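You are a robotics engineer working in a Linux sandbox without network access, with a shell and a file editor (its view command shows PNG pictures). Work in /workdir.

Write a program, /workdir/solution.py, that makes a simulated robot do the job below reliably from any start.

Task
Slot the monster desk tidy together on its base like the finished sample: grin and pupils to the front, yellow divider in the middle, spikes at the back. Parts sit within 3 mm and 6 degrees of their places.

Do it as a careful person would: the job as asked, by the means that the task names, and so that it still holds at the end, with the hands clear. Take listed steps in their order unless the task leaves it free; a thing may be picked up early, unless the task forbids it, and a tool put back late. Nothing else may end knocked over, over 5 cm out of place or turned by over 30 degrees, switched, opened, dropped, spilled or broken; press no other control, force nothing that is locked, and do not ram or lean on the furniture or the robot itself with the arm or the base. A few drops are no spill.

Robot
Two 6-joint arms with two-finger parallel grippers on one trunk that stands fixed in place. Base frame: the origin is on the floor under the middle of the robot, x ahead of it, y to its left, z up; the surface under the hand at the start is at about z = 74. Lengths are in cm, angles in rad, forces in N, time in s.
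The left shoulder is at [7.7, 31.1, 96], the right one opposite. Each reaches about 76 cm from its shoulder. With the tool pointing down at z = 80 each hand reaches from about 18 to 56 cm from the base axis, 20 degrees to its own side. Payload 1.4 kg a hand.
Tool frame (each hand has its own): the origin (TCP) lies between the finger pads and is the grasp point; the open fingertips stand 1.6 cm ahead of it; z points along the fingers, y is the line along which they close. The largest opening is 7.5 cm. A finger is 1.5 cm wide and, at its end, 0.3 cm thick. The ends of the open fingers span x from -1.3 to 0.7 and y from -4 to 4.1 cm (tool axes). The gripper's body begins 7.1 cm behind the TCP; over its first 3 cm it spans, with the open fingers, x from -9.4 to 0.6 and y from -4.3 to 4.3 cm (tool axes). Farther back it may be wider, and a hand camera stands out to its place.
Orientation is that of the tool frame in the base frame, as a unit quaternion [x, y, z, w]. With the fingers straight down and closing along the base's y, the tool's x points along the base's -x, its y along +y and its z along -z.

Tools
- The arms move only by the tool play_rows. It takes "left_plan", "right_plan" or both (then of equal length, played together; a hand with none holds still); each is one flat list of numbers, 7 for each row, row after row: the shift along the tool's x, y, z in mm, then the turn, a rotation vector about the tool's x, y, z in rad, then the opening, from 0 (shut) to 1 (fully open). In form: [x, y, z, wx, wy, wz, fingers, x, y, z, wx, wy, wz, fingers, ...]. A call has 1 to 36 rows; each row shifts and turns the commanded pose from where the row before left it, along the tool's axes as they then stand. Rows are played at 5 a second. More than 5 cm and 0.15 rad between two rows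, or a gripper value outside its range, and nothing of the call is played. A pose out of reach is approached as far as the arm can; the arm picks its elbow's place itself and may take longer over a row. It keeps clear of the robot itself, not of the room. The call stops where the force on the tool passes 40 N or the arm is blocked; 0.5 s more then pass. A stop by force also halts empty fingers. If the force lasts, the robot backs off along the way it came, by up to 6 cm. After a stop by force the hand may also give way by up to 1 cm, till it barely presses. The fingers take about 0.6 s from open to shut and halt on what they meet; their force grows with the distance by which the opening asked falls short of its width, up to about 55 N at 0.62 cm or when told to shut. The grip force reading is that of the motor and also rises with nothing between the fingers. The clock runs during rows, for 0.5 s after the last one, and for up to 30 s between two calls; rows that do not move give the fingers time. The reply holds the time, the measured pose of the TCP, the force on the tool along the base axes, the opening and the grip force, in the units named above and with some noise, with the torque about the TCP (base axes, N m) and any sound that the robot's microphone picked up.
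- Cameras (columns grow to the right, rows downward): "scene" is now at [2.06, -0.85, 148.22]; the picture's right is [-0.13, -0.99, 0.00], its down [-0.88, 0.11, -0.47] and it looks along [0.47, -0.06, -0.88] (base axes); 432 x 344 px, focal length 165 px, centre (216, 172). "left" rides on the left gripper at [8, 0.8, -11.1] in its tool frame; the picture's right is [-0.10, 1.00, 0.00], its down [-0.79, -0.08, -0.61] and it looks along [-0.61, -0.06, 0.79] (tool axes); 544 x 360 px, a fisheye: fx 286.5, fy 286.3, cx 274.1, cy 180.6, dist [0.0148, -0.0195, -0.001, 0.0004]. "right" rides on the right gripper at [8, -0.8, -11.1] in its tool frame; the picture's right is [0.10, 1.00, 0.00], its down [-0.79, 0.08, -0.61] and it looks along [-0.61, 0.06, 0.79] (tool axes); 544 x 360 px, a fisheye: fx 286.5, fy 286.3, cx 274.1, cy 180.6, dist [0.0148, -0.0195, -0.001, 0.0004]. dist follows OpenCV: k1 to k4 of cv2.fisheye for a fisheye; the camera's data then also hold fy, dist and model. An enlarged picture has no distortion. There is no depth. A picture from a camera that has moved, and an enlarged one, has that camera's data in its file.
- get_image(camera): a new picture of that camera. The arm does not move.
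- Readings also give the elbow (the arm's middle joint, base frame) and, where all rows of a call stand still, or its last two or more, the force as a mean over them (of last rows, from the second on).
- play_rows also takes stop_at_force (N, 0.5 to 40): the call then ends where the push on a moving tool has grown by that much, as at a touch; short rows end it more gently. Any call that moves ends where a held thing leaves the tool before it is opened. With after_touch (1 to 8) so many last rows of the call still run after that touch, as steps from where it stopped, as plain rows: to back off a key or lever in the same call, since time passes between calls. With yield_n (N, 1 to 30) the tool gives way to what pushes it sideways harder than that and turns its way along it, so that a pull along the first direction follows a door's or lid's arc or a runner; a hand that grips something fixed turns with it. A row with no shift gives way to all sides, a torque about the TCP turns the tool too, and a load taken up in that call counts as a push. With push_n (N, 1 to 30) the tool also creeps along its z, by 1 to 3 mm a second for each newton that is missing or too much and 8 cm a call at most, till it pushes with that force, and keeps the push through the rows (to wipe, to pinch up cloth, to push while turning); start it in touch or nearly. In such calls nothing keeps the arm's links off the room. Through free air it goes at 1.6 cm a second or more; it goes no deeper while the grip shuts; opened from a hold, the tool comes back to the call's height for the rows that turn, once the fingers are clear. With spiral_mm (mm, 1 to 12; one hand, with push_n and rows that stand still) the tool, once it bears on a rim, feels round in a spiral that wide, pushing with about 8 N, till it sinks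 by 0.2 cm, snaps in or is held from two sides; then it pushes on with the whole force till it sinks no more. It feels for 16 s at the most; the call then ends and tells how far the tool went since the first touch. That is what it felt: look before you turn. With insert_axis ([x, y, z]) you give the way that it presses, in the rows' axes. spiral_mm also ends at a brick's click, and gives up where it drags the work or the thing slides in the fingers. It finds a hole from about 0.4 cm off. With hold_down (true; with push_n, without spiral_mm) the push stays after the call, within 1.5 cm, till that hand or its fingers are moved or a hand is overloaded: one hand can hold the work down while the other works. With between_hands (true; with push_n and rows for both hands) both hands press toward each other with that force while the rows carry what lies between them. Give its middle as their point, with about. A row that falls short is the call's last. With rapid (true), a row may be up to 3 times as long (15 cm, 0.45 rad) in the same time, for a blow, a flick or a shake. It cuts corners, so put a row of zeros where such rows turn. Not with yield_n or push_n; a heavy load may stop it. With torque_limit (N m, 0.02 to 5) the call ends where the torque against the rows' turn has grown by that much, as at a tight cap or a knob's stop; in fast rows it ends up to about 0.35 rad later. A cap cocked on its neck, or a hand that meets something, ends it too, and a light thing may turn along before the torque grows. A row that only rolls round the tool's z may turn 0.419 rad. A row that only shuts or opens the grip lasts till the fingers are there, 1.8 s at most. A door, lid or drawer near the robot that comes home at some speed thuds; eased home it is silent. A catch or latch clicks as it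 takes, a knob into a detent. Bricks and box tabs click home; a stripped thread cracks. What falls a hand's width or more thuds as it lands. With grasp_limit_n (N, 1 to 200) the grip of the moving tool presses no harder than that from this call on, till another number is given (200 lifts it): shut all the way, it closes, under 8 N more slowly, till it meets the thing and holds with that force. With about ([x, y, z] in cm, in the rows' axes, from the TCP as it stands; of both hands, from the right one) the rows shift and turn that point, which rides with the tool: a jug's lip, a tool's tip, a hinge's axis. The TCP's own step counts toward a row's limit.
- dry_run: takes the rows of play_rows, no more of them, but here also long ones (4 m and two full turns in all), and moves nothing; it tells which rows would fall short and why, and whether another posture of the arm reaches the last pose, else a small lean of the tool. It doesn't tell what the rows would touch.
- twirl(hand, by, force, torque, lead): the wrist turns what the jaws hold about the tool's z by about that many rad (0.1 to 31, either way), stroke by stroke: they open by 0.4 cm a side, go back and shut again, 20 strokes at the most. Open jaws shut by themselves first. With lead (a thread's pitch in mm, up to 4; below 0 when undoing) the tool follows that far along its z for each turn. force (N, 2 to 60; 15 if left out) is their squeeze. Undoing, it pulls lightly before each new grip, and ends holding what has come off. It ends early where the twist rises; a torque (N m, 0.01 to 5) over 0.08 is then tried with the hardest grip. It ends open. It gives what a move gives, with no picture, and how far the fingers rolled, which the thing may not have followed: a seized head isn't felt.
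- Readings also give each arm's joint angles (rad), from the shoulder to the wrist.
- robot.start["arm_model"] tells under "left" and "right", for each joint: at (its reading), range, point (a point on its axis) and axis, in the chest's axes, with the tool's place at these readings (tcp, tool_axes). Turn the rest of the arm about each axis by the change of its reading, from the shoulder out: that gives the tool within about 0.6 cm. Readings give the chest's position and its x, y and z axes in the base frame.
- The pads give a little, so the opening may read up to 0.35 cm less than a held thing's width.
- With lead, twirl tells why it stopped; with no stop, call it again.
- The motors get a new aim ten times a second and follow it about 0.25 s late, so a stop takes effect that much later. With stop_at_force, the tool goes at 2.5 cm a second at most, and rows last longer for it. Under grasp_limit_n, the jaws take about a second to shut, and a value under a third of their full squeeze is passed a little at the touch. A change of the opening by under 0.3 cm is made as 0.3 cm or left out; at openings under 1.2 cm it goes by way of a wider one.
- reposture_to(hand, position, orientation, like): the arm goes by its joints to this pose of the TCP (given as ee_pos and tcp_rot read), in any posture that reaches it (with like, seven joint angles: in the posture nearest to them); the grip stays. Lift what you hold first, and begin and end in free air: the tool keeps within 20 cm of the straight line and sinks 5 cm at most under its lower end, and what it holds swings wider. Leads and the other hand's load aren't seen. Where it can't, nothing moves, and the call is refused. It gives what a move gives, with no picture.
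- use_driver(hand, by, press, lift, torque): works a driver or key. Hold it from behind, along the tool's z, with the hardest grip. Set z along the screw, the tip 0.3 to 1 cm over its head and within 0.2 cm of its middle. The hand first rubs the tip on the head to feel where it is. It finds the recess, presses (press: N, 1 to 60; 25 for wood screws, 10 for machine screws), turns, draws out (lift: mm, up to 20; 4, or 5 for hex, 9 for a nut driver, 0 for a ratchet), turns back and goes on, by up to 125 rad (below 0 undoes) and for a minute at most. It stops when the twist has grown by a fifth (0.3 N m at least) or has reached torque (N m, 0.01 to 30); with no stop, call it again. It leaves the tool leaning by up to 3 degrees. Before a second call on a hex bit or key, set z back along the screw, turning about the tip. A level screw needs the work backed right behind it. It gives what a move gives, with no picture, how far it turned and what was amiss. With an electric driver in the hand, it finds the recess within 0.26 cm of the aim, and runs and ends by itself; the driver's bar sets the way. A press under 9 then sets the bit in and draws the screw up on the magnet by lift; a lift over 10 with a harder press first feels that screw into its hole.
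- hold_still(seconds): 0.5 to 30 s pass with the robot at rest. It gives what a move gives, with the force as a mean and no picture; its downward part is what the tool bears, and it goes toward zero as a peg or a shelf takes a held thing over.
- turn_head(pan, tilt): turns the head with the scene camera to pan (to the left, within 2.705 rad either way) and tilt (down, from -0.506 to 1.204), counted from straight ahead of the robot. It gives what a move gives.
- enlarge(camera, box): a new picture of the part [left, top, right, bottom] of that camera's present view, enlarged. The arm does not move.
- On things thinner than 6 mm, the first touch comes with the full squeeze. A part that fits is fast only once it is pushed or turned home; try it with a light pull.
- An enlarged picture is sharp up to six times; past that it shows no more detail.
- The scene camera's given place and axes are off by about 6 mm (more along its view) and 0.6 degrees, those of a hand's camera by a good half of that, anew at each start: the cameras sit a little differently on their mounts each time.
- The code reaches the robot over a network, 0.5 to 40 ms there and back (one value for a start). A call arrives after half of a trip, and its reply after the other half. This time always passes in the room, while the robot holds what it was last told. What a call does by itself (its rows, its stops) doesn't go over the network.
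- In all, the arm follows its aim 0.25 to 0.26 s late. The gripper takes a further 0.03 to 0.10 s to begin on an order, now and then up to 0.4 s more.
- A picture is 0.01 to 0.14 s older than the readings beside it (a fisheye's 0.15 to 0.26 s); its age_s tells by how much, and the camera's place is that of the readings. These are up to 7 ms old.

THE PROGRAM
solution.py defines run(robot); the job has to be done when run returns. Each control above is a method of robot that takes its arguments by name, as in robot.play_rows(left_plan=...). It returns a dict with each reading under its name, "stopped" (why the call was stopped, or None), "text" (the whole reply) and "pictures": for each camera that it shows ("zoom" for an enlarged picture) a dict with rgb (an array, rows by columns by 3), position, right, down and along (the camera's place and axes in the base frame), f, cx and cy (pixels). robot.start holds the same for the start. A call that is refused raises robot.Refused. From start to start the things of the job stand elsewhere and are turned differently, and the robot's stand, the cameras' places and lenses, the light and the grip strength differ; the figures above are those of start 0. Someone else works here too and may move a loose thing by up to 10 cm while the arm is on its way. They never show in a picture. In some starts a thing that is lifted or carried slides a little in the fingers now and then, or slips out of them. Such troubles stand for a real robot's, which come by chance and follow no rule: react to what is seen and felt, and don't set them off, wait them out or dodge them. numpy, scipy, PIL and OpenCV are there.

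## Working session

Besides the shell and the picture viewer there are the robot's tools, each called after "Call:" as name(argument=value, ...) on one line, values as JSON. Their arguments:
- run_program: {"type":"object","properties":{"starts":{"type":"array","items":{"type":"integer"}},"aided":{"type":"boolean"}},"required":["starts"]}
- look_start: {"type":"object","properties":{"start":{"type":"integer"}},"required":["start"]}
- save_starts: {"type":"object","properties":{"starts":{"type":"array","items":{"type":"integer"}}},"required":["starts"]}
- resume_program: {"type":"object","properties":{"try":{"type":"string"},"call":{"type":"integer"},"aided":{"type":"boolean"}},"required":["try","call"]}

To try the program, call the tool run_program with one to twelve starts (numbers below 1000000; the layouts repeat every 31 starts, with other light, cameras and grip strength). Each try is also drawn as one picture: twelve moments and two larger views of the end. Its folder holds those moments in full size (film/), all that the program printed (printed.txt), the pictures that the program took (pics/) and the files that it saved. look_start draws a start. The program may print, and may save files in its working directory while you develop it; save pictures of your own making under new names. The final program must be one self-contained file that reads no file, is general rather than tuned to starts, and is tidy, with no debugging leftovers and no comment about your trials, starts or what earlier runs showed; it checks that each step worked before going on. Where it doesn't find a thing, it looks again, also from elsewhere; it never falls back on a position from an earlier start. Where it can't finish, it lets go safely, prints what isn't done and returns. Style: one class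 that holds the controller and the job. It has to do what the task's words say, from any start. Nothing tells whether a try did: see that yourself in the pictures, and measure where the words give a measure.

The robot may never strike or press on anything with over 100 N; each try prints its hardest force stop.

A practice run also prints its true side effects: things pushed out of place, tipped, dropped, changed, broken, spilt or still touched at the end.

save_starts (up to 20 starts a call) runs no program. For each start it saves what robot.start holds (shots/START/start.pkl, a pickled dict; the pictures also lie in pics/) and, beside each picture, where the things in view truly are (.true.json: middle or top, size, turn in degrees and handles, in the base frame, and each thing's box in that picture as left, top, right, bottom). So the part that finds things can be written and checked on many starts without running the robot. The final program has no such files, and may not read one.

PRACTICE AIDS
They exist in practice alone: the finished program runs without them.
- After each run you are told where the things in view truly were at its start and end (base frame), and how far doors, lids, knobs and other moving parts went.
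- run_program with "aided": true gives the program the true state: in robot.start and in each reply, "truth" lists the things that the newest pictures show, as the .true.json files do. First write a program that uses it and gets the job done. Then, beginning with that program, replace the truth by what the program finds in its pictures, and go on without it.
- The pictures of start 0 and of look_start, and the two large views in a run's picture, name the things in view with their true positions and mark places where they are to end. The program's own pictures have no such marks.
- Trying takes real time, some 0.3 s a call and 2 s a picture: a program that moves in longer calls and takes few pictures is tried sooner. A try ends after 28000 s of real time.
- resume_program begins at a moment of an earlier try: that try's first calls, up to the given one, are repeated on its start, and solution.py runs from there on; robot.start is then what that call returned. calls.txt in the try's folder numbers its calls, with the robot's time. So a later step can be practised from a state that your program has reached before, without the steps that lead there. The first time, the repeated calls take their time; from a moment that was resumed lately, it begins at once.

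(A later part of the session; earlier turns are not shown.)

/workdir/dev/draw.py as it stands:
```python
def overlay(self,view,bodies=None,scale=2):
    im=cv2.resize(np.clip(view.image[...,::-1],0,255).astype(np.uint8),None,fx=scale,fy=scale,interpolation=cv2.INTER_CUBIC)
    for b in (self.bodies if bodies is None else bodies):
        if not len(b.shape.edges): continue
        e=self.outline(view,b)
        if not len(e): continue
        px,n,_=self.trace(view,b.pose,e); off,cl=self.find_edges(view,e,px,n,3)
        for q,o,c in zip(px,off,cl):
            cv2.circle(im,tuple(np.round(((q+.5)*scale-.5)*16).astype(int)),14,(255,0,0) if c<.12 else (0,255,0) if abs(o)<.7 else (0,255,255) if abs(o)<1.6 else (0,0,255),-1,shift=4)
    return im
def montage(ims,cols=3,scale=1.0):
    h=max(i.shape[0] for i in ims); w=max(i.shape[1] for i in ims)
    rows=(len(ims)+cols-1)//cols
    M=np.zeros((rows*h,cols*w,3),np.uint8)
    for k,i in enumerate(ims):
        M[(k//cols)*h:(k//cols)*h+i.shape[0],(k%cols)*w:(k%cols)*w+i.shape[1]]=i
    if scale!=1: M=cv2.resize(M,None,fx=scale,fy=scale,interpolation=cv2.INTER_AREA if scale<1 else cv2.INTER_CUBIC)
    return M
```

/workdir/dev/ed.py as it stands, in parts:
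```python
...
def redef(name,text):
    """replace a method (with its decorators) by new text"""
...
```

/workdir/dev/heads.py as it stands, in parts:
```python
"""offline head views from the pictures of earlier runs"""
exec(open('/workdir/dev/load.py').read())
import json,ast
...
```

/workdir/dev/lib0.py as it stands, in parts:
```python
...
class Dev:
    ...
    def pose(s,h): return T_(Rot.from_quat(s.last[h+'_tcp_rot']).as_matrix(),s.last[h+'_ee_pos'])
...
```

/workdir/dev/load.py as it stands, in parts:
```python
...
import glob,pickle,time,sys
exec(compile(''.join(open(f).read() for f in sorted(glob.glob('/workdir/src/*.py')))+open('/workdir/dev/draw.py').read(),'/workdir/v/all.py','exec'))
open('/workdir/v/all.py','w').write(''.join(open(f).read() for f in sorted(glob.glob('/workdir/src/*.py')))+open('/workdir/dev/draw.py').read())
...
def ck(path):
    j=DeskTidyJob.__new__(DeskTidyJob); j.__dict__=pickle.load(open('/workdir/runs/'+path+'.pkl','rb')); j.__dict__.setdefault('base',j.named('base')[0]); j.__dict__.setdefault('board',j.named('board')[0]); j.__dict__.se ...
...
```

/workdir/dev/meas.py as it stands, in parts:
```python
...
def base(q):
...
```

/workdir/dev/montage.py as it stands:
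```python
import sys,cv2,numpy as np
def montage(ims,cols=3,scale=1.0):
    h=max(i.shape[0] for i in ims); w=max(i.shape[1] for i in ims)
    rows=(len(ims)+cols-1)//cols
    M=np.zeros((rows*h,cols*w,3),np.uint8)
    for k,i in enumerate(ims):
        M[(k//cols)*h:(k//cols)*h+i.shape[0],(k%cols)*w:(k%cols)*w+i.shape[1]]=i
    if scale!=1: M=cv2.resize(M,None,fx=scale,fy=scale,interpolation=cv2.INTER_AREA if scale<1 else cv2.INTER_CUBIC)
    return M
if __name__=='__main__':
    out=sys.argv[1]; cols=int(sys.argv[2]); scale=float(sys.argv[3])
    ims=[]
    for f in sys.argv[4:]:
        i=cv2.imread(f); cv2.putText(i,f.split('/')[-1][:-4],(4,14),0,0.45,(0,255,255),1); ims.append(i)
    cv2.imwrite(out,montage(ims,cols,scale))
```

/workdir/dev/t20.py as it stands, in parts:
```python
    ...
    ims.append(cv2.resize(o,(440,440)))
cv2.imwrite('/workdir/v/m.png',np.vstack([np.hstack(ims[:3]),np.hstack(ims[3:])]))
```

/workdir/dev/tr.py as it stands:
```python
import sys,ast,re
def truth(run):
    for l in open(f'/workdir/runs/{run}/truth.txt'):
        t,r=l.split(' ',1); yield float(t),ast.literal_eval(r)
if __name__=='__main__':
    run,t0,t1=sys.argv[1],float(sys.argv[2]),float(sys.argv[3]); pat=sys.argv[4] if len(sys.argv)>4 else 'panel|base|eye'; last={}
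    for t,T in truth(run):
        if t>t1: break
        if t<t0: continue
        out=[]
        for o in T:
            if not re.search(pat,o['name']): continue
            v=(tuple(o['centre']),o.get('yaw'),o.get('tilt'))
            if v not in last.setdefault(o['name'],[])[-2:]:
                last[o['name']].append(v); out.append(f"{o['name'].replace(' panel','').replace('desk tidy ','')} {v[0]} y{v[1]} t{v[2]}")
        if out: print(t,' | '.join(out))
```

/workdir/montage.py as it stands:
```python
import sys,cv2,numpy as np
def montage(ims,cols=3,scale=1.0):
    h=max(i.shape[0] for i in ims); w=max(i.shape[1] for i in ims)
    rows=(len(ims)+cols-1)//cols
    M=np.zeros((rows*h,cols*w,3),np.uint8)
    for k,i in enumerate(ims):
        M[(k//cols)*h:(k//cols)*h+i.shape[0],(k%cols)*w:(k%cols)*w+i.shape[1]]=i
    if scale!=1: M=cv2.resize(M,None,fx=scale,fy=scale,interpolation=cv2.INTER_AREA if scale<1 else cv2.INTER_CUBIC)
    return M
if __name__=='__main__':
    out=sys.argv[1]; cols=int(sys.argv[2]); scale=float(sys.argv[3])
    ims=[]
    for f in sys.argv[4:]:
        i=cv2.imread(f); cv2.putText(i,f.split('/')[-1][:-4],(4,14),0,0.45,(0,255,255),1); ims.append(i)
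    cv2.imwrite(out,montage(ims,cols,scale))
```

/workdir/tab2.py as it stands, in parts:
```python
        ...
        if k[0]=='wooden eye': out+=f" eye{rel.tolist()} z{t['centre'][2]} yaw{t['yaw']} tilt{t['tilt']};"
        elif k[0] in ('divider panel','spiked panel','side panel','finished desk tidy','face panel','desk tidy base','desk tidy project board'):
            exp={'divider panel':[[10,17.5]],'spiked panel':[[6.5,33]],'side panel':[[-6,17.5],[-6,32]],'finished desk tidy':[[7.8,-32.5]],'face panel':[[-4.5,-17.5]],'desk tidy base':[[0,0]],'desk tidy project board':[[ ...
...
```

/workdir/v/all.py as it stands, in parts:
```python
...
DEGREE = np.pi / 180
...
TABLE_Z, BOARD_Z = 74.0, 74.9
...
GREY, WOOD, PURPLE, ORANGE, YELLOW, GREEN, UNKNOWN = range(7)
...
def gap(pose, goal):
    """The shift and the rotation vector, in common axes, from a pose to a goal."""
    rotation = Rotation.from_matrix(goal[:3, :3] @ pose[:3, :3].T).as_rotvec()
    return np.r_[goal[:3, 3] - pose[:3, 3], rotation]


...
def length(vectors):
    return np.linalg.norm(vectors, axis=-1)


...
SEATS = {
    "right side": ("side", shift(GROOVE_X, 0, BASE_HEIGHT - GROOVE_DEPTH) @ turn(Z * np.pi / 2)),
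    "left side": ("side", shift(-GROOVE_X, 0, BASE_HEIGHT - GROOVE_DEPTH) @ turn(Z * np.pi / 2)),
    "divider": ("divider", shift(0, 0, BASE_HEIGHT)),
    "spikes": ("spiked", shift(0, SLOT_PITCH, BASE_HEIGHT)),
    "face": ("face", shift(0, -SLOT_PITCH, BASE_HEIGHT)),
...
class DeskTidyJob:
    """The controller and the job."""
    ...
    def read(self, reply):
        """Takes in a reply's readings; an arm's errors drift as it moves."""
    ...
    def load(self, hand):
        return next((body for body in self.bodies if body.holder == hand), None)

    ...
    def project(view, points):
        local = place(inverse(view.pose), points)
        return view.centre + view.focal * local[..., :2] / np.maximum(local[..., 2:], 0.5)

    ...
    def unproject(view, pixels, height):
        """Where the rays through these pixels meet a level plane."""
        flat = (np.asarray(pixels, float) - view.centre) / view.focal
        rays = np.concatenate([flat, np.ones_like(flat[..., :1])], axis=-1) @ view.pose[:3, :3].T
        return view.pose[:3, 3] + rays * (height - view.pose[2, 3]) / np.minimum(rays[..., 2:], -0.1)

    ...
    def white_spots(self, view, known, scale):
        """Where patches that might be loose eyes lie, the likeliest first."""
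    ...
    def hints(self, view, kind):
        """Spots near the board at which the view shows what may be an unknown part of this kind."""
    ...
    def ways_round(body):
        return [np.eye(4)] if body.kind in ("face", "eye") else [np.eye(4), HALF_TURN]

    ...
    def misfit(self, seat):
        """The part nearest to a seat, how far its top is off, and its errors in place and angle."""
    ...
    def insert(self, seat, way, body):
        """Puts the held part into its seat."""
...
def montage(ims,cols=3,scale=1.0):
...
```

```bash
cd /workdir; cat > dev/t40.py <<'E'
exec(open('/workdir/dev/load.py').read())
sys.path.insert(0,'/workdir'); from montage import montage
ims=[]
for f in sorted(glob.glob('/workdir/v/heads/*.pkl')):
    d,v,t=pickle.load(open(f,'rb')); j=DeskTidyJob.__new__(DeskTidyJob); j.__dict__=d
    eyes=np.array([e['centre'] for e in t if 'eye' in e['name']]); b=[e['centre'] for e in t if e['name']=='desk tidy base'][0]
    off=j.base.pose[:2,3]-b[:2]
    H=j.hints(v,'eye'); 
    rank=[next((i for i,h in enumerate(H) if length(h[:2]-off-e[:2])<2.2),None) for e in eyes]
    print(os.path.basename(f),len(H),rank,eyes[:,:2].ravel())
    im=np.clip(v.image,0,255).astype(np.uint8)[...,::-1].copy()
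    for i,h in enumerate(H[:6]):
        p=j.project(v,h).astype(int); cv2.circle(im,tuple(map(int,p)),22,(0,0,255),2); cv2.putText(im,str(i),(int(p[0])+22,int(p[1])),0,.8,(0,0,255),2)
    cv2.putText(im,os.path.basename(f)[:-4],(10,40),0,1.4,(0,255,255),3); ims.append(im)
cv2.imwrite('/workdir/v/m.png',montage(ims[:20],4,0.42))
E
python3 dev/t40.py
```

```text
10.pkl 6 [1, 0] [ 61.2  -9.5  48.6 -43.8]
12.pkl 5 [1, 0] [ 29.  -40.1  25.  -20.6]Traceback (most recent call last):
  File "/workdir/dev/t40.py", line 6, in <module>
    eyes=np.array([e['centre'] for e in t if 'eye' in e['name']]); b=[e['centre'] for e in t if e['name']=='desk tidy base'][0]
                                                                     ~~~~~~~~~~~~~~~~~~~~~~~~~~~~~~~~~~~~~~~~~~~~~~~~~~~~~~~^^^
IndexError: list index out of range
```

View /workdir/v/m.png

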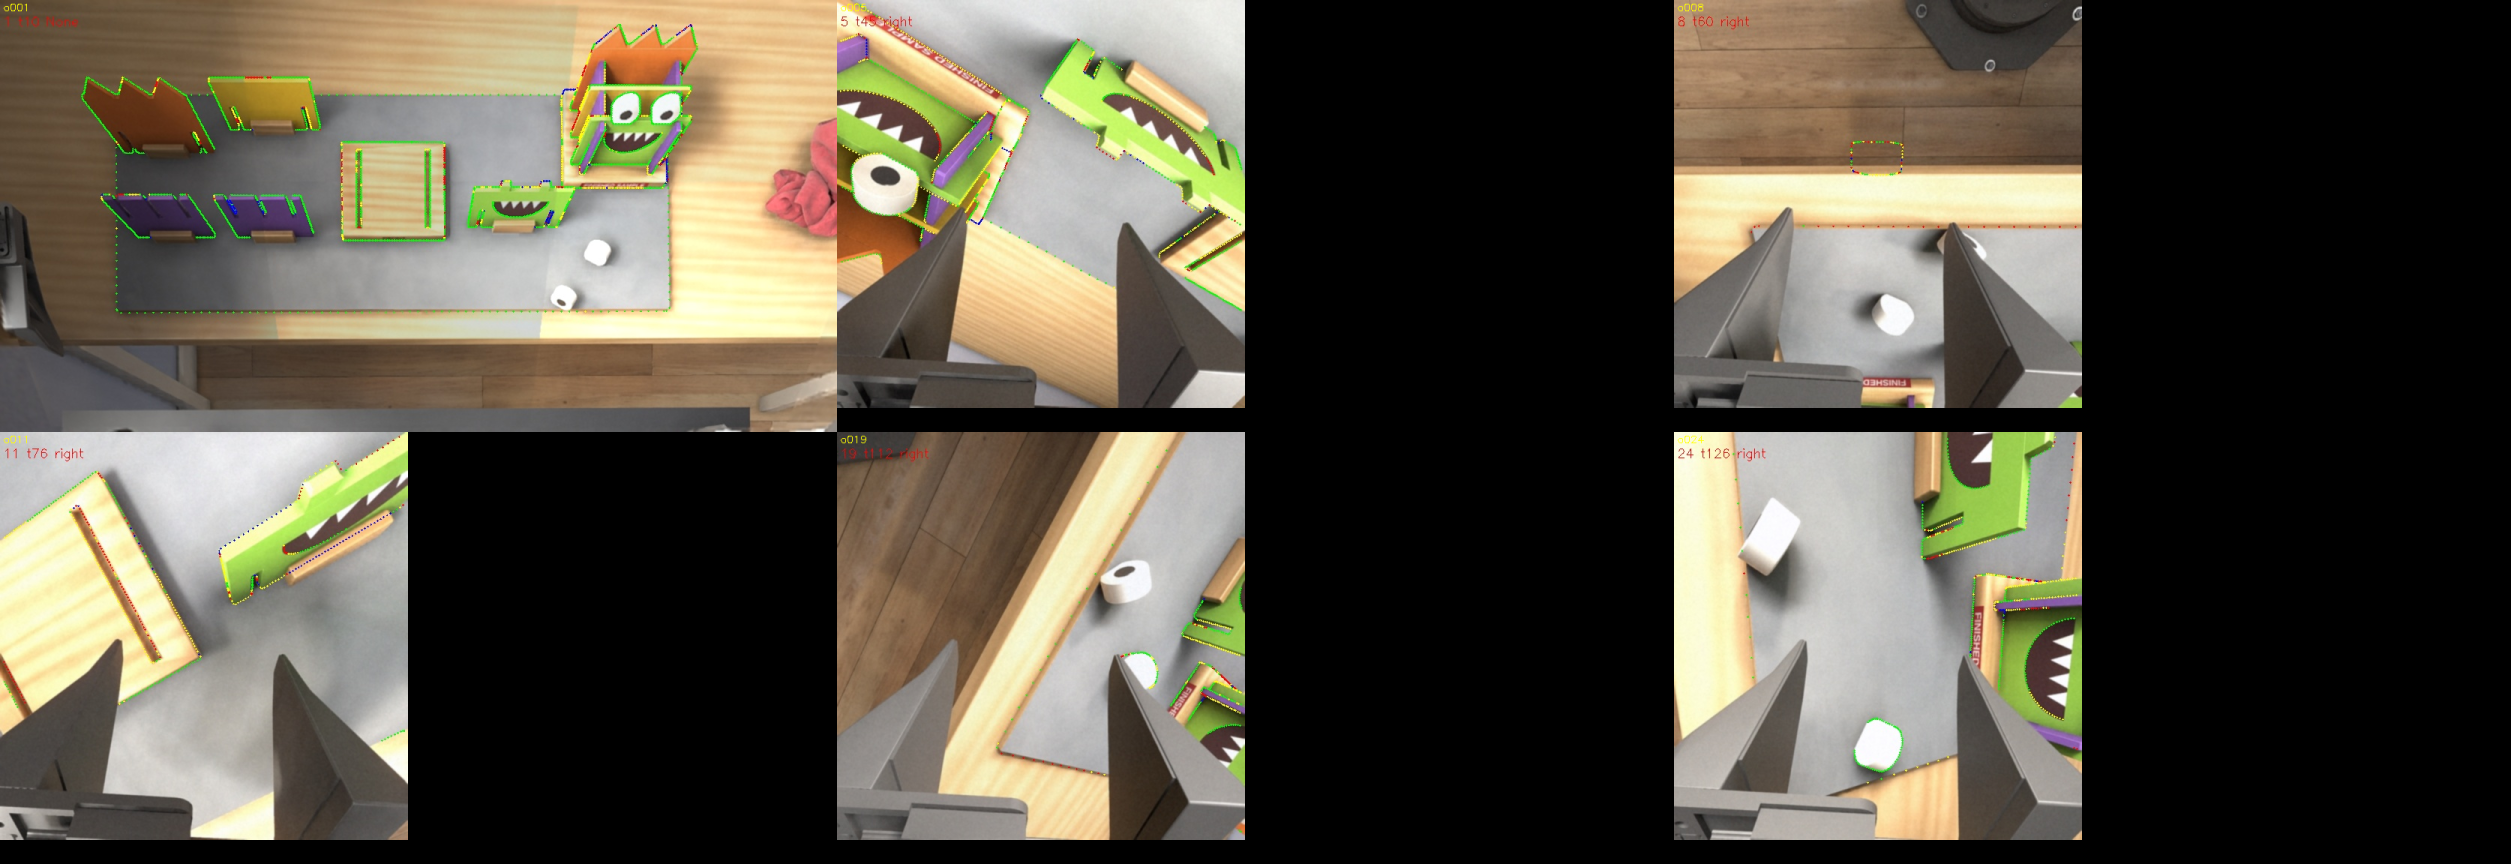

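```bash
cd /workdir; cat > dev/fixtruth.py <<'E'
import pickle,glob,ast,os
from types import SimpleNamespace
for f in glob.glob('/workdir/v/heads/*.pkl'):
    n=os.path.basename(f)[:-4]; run=[r for r in sorted(glob.glob(f'/workdir/runs/0[2-9]*_start{n}'),reverse=True) if os.path.exists(r+'/pics/005_scene.png')][0]
    L=[ast.literal_eval(l.split(' ',1)[1]) for l in open(run+'/truth.txt').readlines()[:8]]
    d,v,t=pickle.load(open(f,'rb')); pickle.dump((d,v,max(L,key=len)),open(f,'wb'))
E
python3 dev/fixtruth.py; python3 dev/t40.py
```

```text
10.pkl 6 [1, 0] [ 61.2  -9.5  48.6 -43.8]
12.pkl 5 [1, 0] [ 29.  -40.1  25.  -20.6]Traceback (most recent call last):
  File "/workdir/dev/t40.py", line 6, in <module>
    eyes=np.array([e['centre'] for e in t if 'eye' in e['name']]); b=[e['centre'] for e in t if e['name']=='desk tidy base'][0]
                                                                     ~~~~~~~~~~~~~~~~~~~~~~~~~~~~~~~~~~~~~~~~~~~~~~~~~~~~~~~^^^
IndexError: list index out of range
```

```bash
cd /workdir; python3 - <<'E'
import pickle,glob
for f in sorted(glob.glob('/workdir/v/heads/*.pkl')):
    d,v,t=pickle.load(open(f,'rb')); print(f[-7:],sorted(set(e['name'] for e in t)-{'side panel','spiked panel','divider panel','face panel'}))
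E
```

```text
/10.pkl ['desk tidy base', 'desk tidy project board', 'finished desk tidy', 'wooden eye']
/12.pkl ['desk tidy base', 'desk tidy project board', 'finished desk tidy', 'wooden eye']
/15.pkl ['finished desk tidy', 'wooden eye']
/16.pkl ['desk tidy base', 'desk tidy project board', 'finished desk tidy', 'wooden eye']
/17.pkl ['finished desk tidy', 'red jumper', 'wooden eye']
/22.pkl ['finished desk tidy', 'red jumper', 'wooden eye']
/28.pkl ['finished desk tidy', 'red jumper', 'wooden eye']
s/3.pkl ['desk tidy base', 'desk tidy project board', 'finished desk tidy', 'wooden eye']
/33.pkl ['finished desk tidy', 'red jumper', 'wooden eye']
/36.pkl ['desk tidy base', 'desk tidy project board', 'finished desk tidy', 'wooden eye']
/37.pkl ['desk tidy base', 'desk tidy project board', 'finished desk tidy', 'wooden eye']
/40.pkl ['desk tidy base', 'desk tidy project board', 'finished desk tidy', 'wooden eye']
/41.pkl ['desk tidy base', 'desk tidy project board', 'finished desk tidy', 'wooden eye']
/42.pkl ['desk tidy base', 'desk tidy project board', 'finished desk tidy', 'wooden eye']
/44.pkl ['finished desk tidy', 'red jumper', 'wooden eye']
/47.pkl ['desk tidy base', 'desk tidy project board', 'finished desk tidy', 'wooden eye']
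/48.pkl ['desk tidy base', 'desk tidy project board', 'finished desk tidy', 'wooden eye']
/49.pkl ['desk tidy base', 'desk tidy project board', 'finished desk tidy', 'red jumper', 'wooden eye']
/50.pkl ['desk tidy base', 'desk tidy project board', 'finished desk tidy', 'wooden eye']
/51.pkl ['finished desk tidy', 'red jumper', 'wooden eye']
```

```bash
cd /workdir; sed -i "s/if e\['name'\]=='desk tidy base'\]\[0\]/if e['name']=='finished desk tidy'][0]/; s/off=j.base.pose/off=j.named('sample')[0].pose/" dev/t40.py; python3 dev/t40.py
```

```text
10.pkl 6 [1, 0] [ 61.2  -9.5  48.6 -43.8]
12.pkl 5 [1, 0] [ 29.  -40.1  25.  -20.6]
15.pkl 10 [1, 0] [ 52.5 -50.7  52.  -42.5]
16.pkl 8 [2, 0] [ 39.7 -15.2  41.1 -51. ]
17.pkl 8 [5, 2] [ 57.7  -6.8  45.4 -36.4]
22.pkl 8 [2, 4] [ 38.8  -1.   45.7 -13.9]
28.pkl 6 [0, 1] [ 53.8 -18.2  57.8  -8.9]
3.pkl 9 [5, 4] [ 34.5 -22.7  41.1 -27.7]
33.pkl 8 [0, 1] [ 49.9 -15.7  33.6 -13.4]
36.pkl 10 [1, 0] [ 29.1 -43.8  31.  -26.3]
37.pkl 15 [2, 3] [ 36.8 -17.5  40.3 -36.9]
40.pkl 6 [3, 0] [ 33.7 -34.3  39.8 -41.6]
41.pkl 8 [2, 0] [ 61.2  -9.5  48.6 -43.8]
42.pkl 7 [0, 1] [ 31.2 -25.7  33.5 -20.7]
44.pkl 5 [1, 0] [ 43.1 -24.1  37.1 -24.3]
47.pkl 5 [3, 1] [ 39.7 -15.2  41.1 -51. ]
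48.pkl 7 [1, 0] [ 57.7  -6.8  45.4 -36.4]
49.pkl 4 [0, 1] [ 25.6 -44.8  33.3 -13.3]
50.pkl 8 [2, 0] [ 34.3 -24.2  29.3 -20.8]
51.pkl 10 [1, 2] [ 36.6 -24.5  57.1 -23.2]
```

View /workdir/v/m.png

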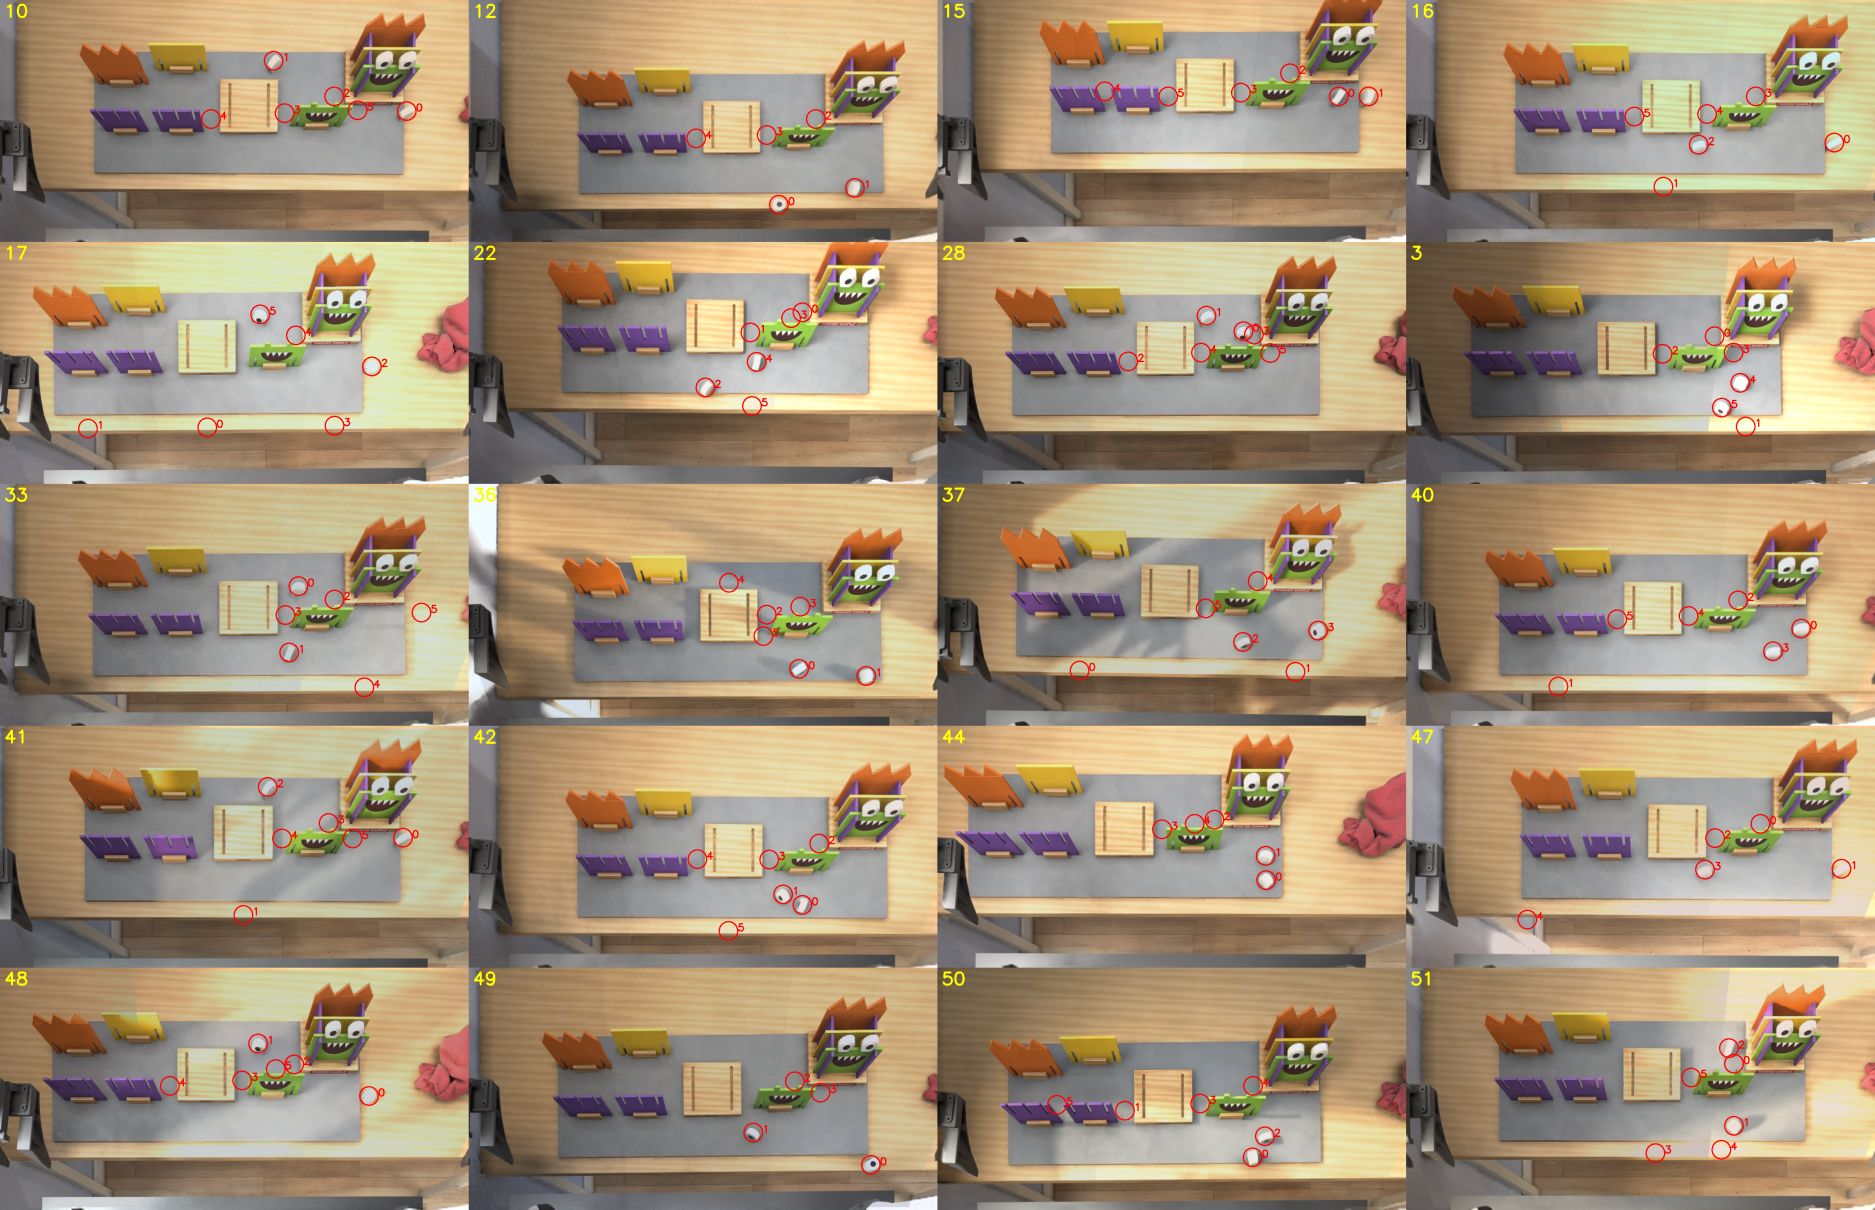

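```bash
cd /workdir; cat dev/ed.py; python3 - <<'E'
exec(open('dev/ed.py').read())
redef('white_spots','''    def white_spots(self, view, known, scale):
        """Where pale patches lie that are small in every direction, the likeliest first."""
        blue, free = view.image[..., 2], np.float32(~known)
        nearby, share = (cv2.blur(image, (int(4 * scale),) * 2) for image in (blue * free, free))
        blue = np.where(known, nearby / (share + 1e-3), blue)
        bar = np.eye(int(4.2 * scale) | 1, dtype=np.uint8)
        level = np.ones((1, int(5.5 * scale) | 1), np.uint8)
        ground = np.max([cv2.morphologyEx(blue, cv2.MORPH_OPEN, way)
                         for way in (bar, bar[::-1], level, level.T)], axis=0)
        contrast = (blue + 20) / (ground + 20) - 1
        white = np.uint8((view.label == GREY) & (contrast > 0.06) & ~known)
        white = cv2.morphologyEx(white, cv2.MORPH_OPEN, np.ones((int(0.5 * scale) + 1,) * 2, np.uint8))
        _, patches, stats, centres = cv2.connectedComponentsWithStats(white)
        found = [(contrast[patches == i].mean() * min(area / 5, 1), i)
                 for i, area in enumerate(stats[:, 4] / scale ** 2) if i and 1 < area < 30]
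        self.dbg = sorted(found, reverse=True)
        return [self.unproject(view, centres[i], BOARD_Z + 1.2) for _, i in sorted(found, reverse=True)]
''')
E
sed -i 's/eyes\[:,:2\].ravel())/np.array([m for m,_ in j.dbg[:6]]))/' dev/t40.py; time python3 dev/t40.py
```

```text
def sub(f,a,b,n=1):
    f='/workdir/src/'+[x for x in __import__('os').listdir('/workdir/src') if x.startswith(f)][0]; s=open(f).read(); assert a in s,(f,a); open(f,'w').write(s.replace(a,b,n))
def redef(name,text):
    """replace a method (with its decorators) by new text"""
    import re,glob
    for f in glob.glob('/workdir/src/*.py'):
        s=open(f).read(); m=re.search(r'^(    @\w+\n)?    def '+name+r'\(',s,re.M)
        if m:
            e=re.search(r'(?<=\n)(    @|    def |    # ----|\S)',s[m.end():]); end=m.end()+e.start() if e else len(s)
            open(f,'w').write(s[:m.start()]+(text.strip('\n')+'\n'+('\n' if e else '') if text else '')+s[end:]); return
    raise KeyError(name)
10.pkl 4 [1, 0] [0.31 0.25 0.08 0.08 0.04]
12.pkl 2 [1, 0] [0.47 0.32 0.25 0.02]
15.pkl 2 [1, 0] [0.49 0.47 0.29]
16.pkl 3 [1, 0] [0.36 0.35 0.28 0.08]
17.pkl 5 [1, 0] [0.35 0.28 0.16 0.07 0.04 0.02]
22.pkl 2 [1, 0] [0.5  0.32 0.25 0.24 0.12 0.09]
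28.pkl 2 [0, 1] [0.6  0.26 0.24]
3.pkl 2 [1, 0] [0.36 0.33 0.26 0.17 0.09]
33.pkl 5 [0, 1] [0.36 0.24 0.22 0.03 0.02 0.02]
36.pkl 3 [1, 0] [0.44 0.39 0.25 0.25]
37.pkl 8 [1, 0] [0.33 0.27 0.22 0.09 0.07 0.06]
40.pkl 3 [1, 0] [0.39 0.33 0.27 0.03 0.03]
41.pkl 6 [1, 0] [0.33 0.27 0.11 0.1  0.07 0.06]
42.pkl 3 [0, 1] [0.31 0.25 0.22 0.02 0.02]
44.pkl 4 [1, 0] [0.36 0.25 0.12 0.07 0.06 0.05]
47.pkl 5 [1, 0] [0.15 0.14 0.1  0.08 0.06 0.05]
48.pkl 6 [1, 0] [0.28 0.27 0.18 0.11 0.07 0.03]
49.pkl 3 [0, 1] [0.62 0.47 0.18 0.09 0.07]
50.pkl 4 [1, 0] [0.25 0.24 0.22 0.16 0.02]
51.pkl 3 [0, 1] [0.31 0.19 0.12 0.08 0.04 0.02]
real	0m1.688s
user	0m1.515s
sys	0m0.207s
```

```bash
cd /workdir; grep -n "" runs/033_start3/log.txt | awk -F'[ :]+' '{t=$2; if (t>548 && t<700) print}' | cut -d: -f2- | grep -v steer | cut -c1-175
```

```text
 548.3 #301     look 144 right cam 0.2mm 0.03d sid:104/0.98 sid:73/1.00 div*:184/0.93 fac:58/1.00 bas:243/0.69 d[-0.7 -0.3 -0.3 -0.1  0.   0. ] 
 548.3 #301   off [ 0.1 -0.4  1.3 -0.1 -0.   0.1] F [0.4, -0.9, 2.4] w 0.49
 549.5 #303     look 145 right cam 0.2mm 0.03d sid:105/0.97 sid:72/0.97 div*:182/0.86 fac:78/1.00 bas:244/0.70 d[-0.1  0.1  0.4 -0.   0.3  0. ] 
 549.5 #303   off [-0.2 -0.3  1.  -0.1  0.1 -0.1] F [-0.3, 0.9, 2.9] w 0.49
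 551.0 #305     look 146 right cam 0.1mm 0.02d sid:105/0.97 sid:70/0.97 div*:179/0.83 fac:78/1.00 bas:245/0.68 d[-1.   0.1  0.5 -0.   0.4  0. ] 
 551.0 #305   off [-0.4 -0.2  1.   0.   0.1 -0.1] F [-2.5, 1.8, 4.0] w 0.49
 551.0 #305 LOWERED 1.0mm
 555.9 #309     look 147 right cam 0.2mm 0.04d sid:105/0.99 sid:73/0.99 div*:194/0.87 bas:244/0.66 d[ 0.   0.3 -0.   0.1  0.1  0.1] 
 555.9 #310     look 148 left cam 0.5mm 0.08d sam:232/0.72 sid:47/0.94 sid:67/0.93 div*:33/0.88 bas:7/0.29 d[-0.  -0.   0.1  0.1 -0.1 -0.1] 
 555.9 #310 FASTEN divider [ 1.1 -0.3  1.   0.2  0.1 -0.1]
 555.9 #310 SEATS right side:1.4mm/0.3d left side:1.3mm/0.5d divider:0.0mm/0.0d
 555.9 #310 ADVANCE spikes
 555.9 #310 plan spiked None [56.9 36.8 74.9] 4.88 left [-0.64  0.   -0.77 -1.87  0.    9.16] w 0.6 lean 7 insert cpu 1.2
 584.6 #317     look 149 left cam 2.0mm 0.47d spi*:210/0.87 d[-0. -0.  0. -0. -0.  0.] 
 586.1 #319     look 150 left cam 0.5mm 0.05d spi*:193/0.71 d[-0.  0. -0. -0. -0. -0.] 
 597.3 #326 TAKEN left 0.53 52.9 rise 3.65
 597.3 #327     look 151 left cam 0.0mm 0.00d spi*:102/0.87 d[-1.9  0.2  0.8  0.4 -0.7 -0.1] 
 615.6 #331     look 152 right cam 2.9mm 0.50d sam:98/0.97 sid:119/0.93 sid:119/0.92 spi*:266/0.97 div:165/0.74 fac:130/0.82 bas:192/0.69 d[ 4.1 -1.2  3.2 -0.2  0.9  0.4] 
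 615.6 #332     look 153 left cam 1.0mm 0.42d sam:297/0.74 sid:101/0.99 sid:60/1.00 spi*:96/0.93 div:65/0.18 fac:174/0.90 bas:162/0.41 d[ 0.2 -0.1 -0.2  0.2  0.1 -0. ] 
 618.3 #334     look 154 right cam 0.2mm 0.04d sam:98/0.97 sid:119/0.93 sid:119/0.92 spi*:268/0.97 div:150/0.81 fac:127/0.83 bas:188/0.74 d[ 0.2  0.2 -0.1 -0.  -0.   0.1] 
 618.3 #334   off [ 0.8 -1.3 99.6  0.  -0.1  0.2] F [-1.3, 0.2, -1.0] w 0.53
 619.8 #336     look 155 right cam 0.1mm 0.02d sam:95/1.00 sid:114/0.93 sid:112/0.94 spi*:267/0.96 div:148/0.82 fac:124/0.77 bas:186/0.71 d[ 0.1 -0.2  0.3 -0.1  0.1  0.1] 
 619.8 #337     look 156 left cam 0.9mm 0.09d sam:206/0.76 sid:98/0.98 sid:43/1.00 spi*:97/0.97 div:64/0.30 fac:156/0.92 bas:159/0.53 d[ 0.1  0.  -0.1  0.1  0.1 -0.1] 
 619.8 #337   off [ 0.4  1.8 84.9  0.6 -0.2  0.2] F [1.7, 0.1, 0.4] w 0.53
 621.6 #339     look 157 right cam 0.1mm 0.02d sam:95/1.00 sid:113/0.93 sid:114/0.92 spi*:268/0.96 div:148/0.83 fac:123/0.81 bas:186/0.73 d[-0.3  0.2 -0.3  0.  -0.1  0. ] 
 621.6 #340     look 158 left cam 0.3mm 0.04d sam:267/0.68 sid:99/0.98 sid:41/1.00 spi*:96/0.98 div:64/0.28 fac:163/0.90 bas:157/0.55 d[ 0.   0.1  0.   0.   0.1 -0.1] 
 621.6 #340   off [-1.   0.2 85.4  0.2  0.1 -0. ] F [1.9, -0.7, -1.6] w 0.53
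 623.5 #342     look 159 right cam 0.1mm 0.03d sam:95/0.99 sid:110/0.93 sid:109/0.91 spi*:266/0.93 div:148/0.84 fac:123/0.80 bas:187/0.72 d[ 0.   0.2  0.4  0.  -0.1  0. ] 
 623.5 #342   off [-1.1  1.1 79.9  0.2 -0.1  0.1] F [1.7, -0.7, -1.2] w 0.53
 624.8 #344     look 160 right cam 0.1mm 0.01d sam:97/0.98 sid:109/0.93 sid:106/0.92 spi*:264/0.94 div:148/0.82 fac:125/0.80 bas:187/0.76 d[ 0.2 -0.2  0.5 -0.   0.1  0. ] 
 624.8 #344   off [-2.1  1.1 79.6 -0.3  0.2 -0.5] F [-4.4, 0.8, -0.2] w 0.53
 626.1 #346     look 161 right cam 0.1mm 0.02d sam:97/1.00 sid:109/0.93 sid:104/0.92 spi*:263/0.94 div:148/0.80 fac:125/0.82 bas:187/0.75 d[-1.8  0.5 -0.6  0.  -0.1 -0. ] 
 626.1 #346   off [-2.2 -0.2 77.6 -0.2  0.2  0. ] F [-1.2, 1.4, -0.8] w 0.53
 627.8 #348     look 162 right cam 0.1mm 0.00d sam:97/0.98 sid:102/0.89 sid:99/0.90 spi*:240/0.92 div:148/0.80 fac:125/0.83 bas:187/0.71 d[-0.4  0.3  0.2  0.  -0.  -0. ] 
 627.8 #348   off [-1.1  0.1 64.9 -0.1  0.   0.1] F [-0.2, -0.5, -0.4] w 0.53
 629.3 #350     look 163 right cam 0.2mm 0.04d sam:98/0.92 sid:97/0.94 sid:94/0.91 spi*:231/0.91 div:147/0.82 fac:125/0.84 bas:185/0.79 d[ 0.2 -0.3  1.3 -0.2 -0.3 -0. ] 
 629.3 #351     look 164 left cam 1.1mm 0.09d sam:169/0.81 sid:121/0.94 sid:30/1.00 spi*:99/0.90 div:63/0.33 fac:143/0.91 bas:166/0.46 d[ 0.1  0.4  0.1 -0.   0.1 -0.1] 
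 629.3 #351   off [-0.6 -0.2 54.5 -0.2 -0.3  0. ] F [-0.2, -0.4, -1.0] w 0.53
 631.1 #353     look 165 right cam 0.1mm 0.02d sam:98/0.98 sid:84/0.96 sid:87/0.92 spi*:144/0.78 div:147/0.81 fac:125/0.82 bas:185/0.77 d[-0.4  0.2 -1.1  0.   0.1 -0. ] 
 631.1 #354     look 166 left cam 0.3mm 0.05d sam:83/0.86 sid:126/0.83 sid:38/0.89 spi*:94/0.87 div:71/0.23 fac:123/0.87 bas:168/0.52 d[ 0.1  0.2 -0.   0.1  0.  -0. ] 
 631.1 #354   off [ 1.7  0.3 45.1  0.4 -0.2  0.1] F [-0.9, 0.4, -0.7] w 0.53
 632.9 #356     look 167 right cam 0.0mm 0.01d sam:99/0.99 sid:84/0.96 sid:87/0.91 spi*:156/0.85 div:148/0.88 fac:125/0.85 bas:186/0.78 d[-0.1  0.  -0.   0.   0.2  0. ] 
 632.9 #357     look 168 left cam 0.1mm 0.02d sam:83/0.88 sid:129/0.81 sid:38/0.97 spi*:93/0.89 div:70/0.23 fac:123/0.94 bas:167/0.54 d[ 0.1 -0.1 -0.1 -0.   0.   0. ] 
 632.9 #357   off [ 0.8  0.2 45.   0.3  0.3 -0.2] F [0.1, 0.2, -0.6] w 0.53
 634.7 #359     look 169 right cam 0.1mm 0.01d sam:99/0.96 sid:84/0.96 sid:84/0.95 spi*:137/0.82 div:148/0.84 fac:125/0.85 bas:185/0.70 d[ 1.3 -0.2  0.  -0.   0.1  0. ] 
 634.7 #359   off [ 0.8  0.7 39.3  0.1  0.1 -0.2] F [-1.5, 0.9, -0.8] w 0.53
 636.0 #361     look 170 right cam 0.1mm 0.02d sam:99/0.94 sid:85/0.94 sid:84/0.94 spi*:133/0.84 div:148/0.89 fac:125/0.83 bas:184/0.74 d[ 0.5 -0.2 -0.3 -0.  -0.   0. ] 
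 636.0 #361   off [ 0.5  0.3 37.9  0.1  0.1 -0.1] F [0.6, -0.6, 0.0] w 0.53
 637.6 #363     look 171 right cam 0.1mm 0.03d sam:99/0.94 sid:84/0.93 sid:84/0.92 spi*:95/0.81 div:149/0.87 fac:125/0.86 bas:184/0.75 d[-0.7 -0.1  1.  -0.  -0.2 -0. ] 
 637.6 #363   off [ 1.1 -0.1 19.4 -0.1 -0.3  0.2] F [-5.0, 0.6, 0.5] w 0.53
 639.3 #365     look 172 right cam 0.0mm 0.01d sam:99/0.98 sid:84/0.94 sid:72/0.93 spi*:65/0.92 div:149/0.89 fac:125/0.90 bas:185/0.77 d[ 1.3 -0.1 -0.8  0.  -0.2  0. ] 
 639.3 #365   off [ 1.5  0.1  1.8  0.  -0.4  0.2] F [-1.2, 1.0, 1.9] w 0.53
 640.6 #367     look 173 right cam 0.2mm 0.02d sam:99/0.94 sid:84/0.75 sid:71/0.93 spi*:66/0.91 div:148/0.91 fac:125/0.88 bas:186/0.70 d[ 1.  -0.2  0.  -0.  -0.3  0. ] 
 640.6 #367   off [ 1.1 -0.   2.1  0.   0.1  0.2] F [-1.0, 1.8, 5.8] w 0.53
 642.2 #369     look 174 right cam 0.1mm 0.01d sam:99/0.95 sid:84/0.74 sid:71/0.93 spi*:65/0.92 div:148/0.89 fac:125/0.86 bas:185/0.70 d[ 0.4 -0.1  0.4 -0.  -0.2  0. ] 
 642.2 #369   off [ 1.3 -0.1  2.1  0.  -0.  -0. ] F [-2.5, 1.6, 5.1] w 0.53
 642.2 #369 LOWERED 2.1mm
 647.0 #373     look 175 right cam 0.4mm 0.07d sid:68/0.96 sid:63/0.87 spi*:95/0.92 div:146/0.91 bas:70/0.74 d[-0.2  0.1 -0.2 -0.7 -0.4 -0.1] 
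 647.0 #374     look 176 left cam 1.1mm 0.27d sid:149/0.83 sid:85/0.95 spi*:182/0.63 div:63/0.75 fac:70/0.86 bas:156/0.50 d[ 0.1 -0.5  0.1 -0.3 -0.  -0.4] 
 647.0 #374 FASTEN spiked [-0.7 -0.4  2.1 -1.  -0.5 -0.4]
 647.0 #374 SEATS right side:1.6mm/0.7d left side:1.4mm/0.7d divider:3.1mm/0.6d spikes:0.0mm/0.0d
 647.0 #374 ADVANCE divider
 682.7 #378     look 177 right cam 1.3mm 0.28d sid:71/0.96 sid:83/0.94 spi:116/0.68 div*:139/0.86 bas:140/0.71 d[-0.  -0.8 -0.6 -1.3  0.3  0.1] 
 696.2 #381     look 178 left cam 1.8mm 0.50d sam:354/0.74 sid:163/0.93 sid:194/0.97 spi:122/0.79 div*:149/0.90 fac:109/0.77 bas:164/0.69 eye:18/0.72 d[ 0.2  1.1  0.2  0.9 -0.
 696.2 #381 EXAMINED divider [51.   3.4 80. ] z [-0.   -0.01  1.  ] y [1.   0.02 0.  ] 
 696.2 #381 plan divider None [51.   3.4 76. ] inf cpu 20.7
 696.2 #381 TROUBLE no divider can be brought to its place
```

```bash
cd /workdir; cat > dev/t41.py <<'E'
exec(open('/workdir/dev/load.py').read())
for p in sys.argv[1:]:
    j=ck(p); print(p,'base',j.base.pose[:3,3],Rotation.from_matrix(j.base.pose[:3,:3]).as_euler('xyz',degrees=True))
    for s,(k,P) in SEATS.items():
        m=j.misfit(s)
        if m.distance<2:
            g=min((gap(j.base.pose@P@w,m.body.pose) for w in j.ways_round(m.body)),key=lambda g:length(g[3:])); print('  ',s,g[:3]*10,g[3:]/DEGREE)
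E
python3 dev/t41.py 033_start3/ck241 033_start3/ck310 033_start3/ck374 033_start3/ck381; python3 dev/tr.py 033_start3 500 700 "divider|base|side" | tail -12; cd runs/033_start3;  python3 ../../montage.py ../../v/m.png 3 1.15 o146.jpg o152.jpg o153.jpg o174.jpg o177.jpg o178.jpg
```

```text
033_start3/ck241 base [50.9   3.61 74.88] [  0.07  -0.01 -89.26]
   right side [-0.15 -0.84  0.39] [0.23 0.12 0.02]
   left side [0. 0. 0.] [0. 0. 0.]
033_start3/ck310 base [51.05  3.55 74.88] [  0.05  -0.01 -88.77]
   right side [-0.45 -0.98  0.53] [0.3  0.06 0.03]
   left side [-0.38 -0.16  1.1 ] [ 0.51 -0.06 -0.01]
   divider [0. 0. 0.] [0. 0. 0.]
033_start3/ck374 base [51.08  3.49 74.89] [  0.05  -0.02 -88.69]
   right side [-0.42 -0.91  0.58] [0.69 0.11 0.04]
   left side [-0.32 -0.06  1.19] [ 0.73 -0.02  0.09]
   divider [-0.79 -0.8  -2.75] [ 0.26 -0.51  0.08]
   spikes [0. 0. 0.] [0. 0. 0.]
033_start3/ck381 base [51.07  3.48 74.89] [  0.05  -0.02 -88.76]
   right side [-0.44 -0.91  0.58] [0.51 0.11 0.04]
   left side [-0.32 -0.06  1.17] [ 0.62 -0.02  0.09]
   divider [-0.5  -0.87 -3.16] [ 0.36 -0.16 -0.06]
   spikes [ 0.41 -0.66  0.72] [ 0.45 -0.81 -0.02]
552.7 side (50.7, -3.1, 79.9) y0.0 t0 | side (50.6, 6.9, 79.9) y0.0 t0 | base (50.6, 1.9, 75.6) y-90.0 t0
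623.5 divider (50.6, 1.9, 80.3) y-90.0 t0
632.9 side (50.6, 6.9, 80.0) y0.0 t1
632.9 side (50.7, -3.1, 79.9) y0.0 t0
634.7 side (50.6, 6.9, 80.0) y0.0 t0
636.0 side (50.7, -3.1, 80.0) y0.0 t0 | side (50.7, 6.9, 80.0) y0.0 t1
637.6 side (50.7, -3.1, 80.0) y0.0 t1 | side (50.6, 6.9, 80.0) y0.0 t1
639.3 side (50.7, -3.2, 80.0) y0.0 t1 | side (50.6, 6.8, 80.0) y0.0 t1
640.6 side (50.8, -3.2, 80.0) y0.0 t1 | side (50.7, 6.8, 80.0) y0.0 t1 | divider (50.7, 1.9, 80.3) y-89.0 t1
644.0 side (50.7, -3.2, 80.0) y0.0 t1 | side (50.7, 6.8, 80.0) y0.0 t2 | divider (50.8, 1.8, 80.3) y-90.0 t0
644.9 side (50.7, 6.8, 80.0) y0.0 t1 | divider (50.7, 1.8, 80.3) y-90.0 t0
647.0 side (50.7, -3.1, 79.9) y0.0 t0 | side (50.7, 6.9, 79.9) y0.0 t0
```

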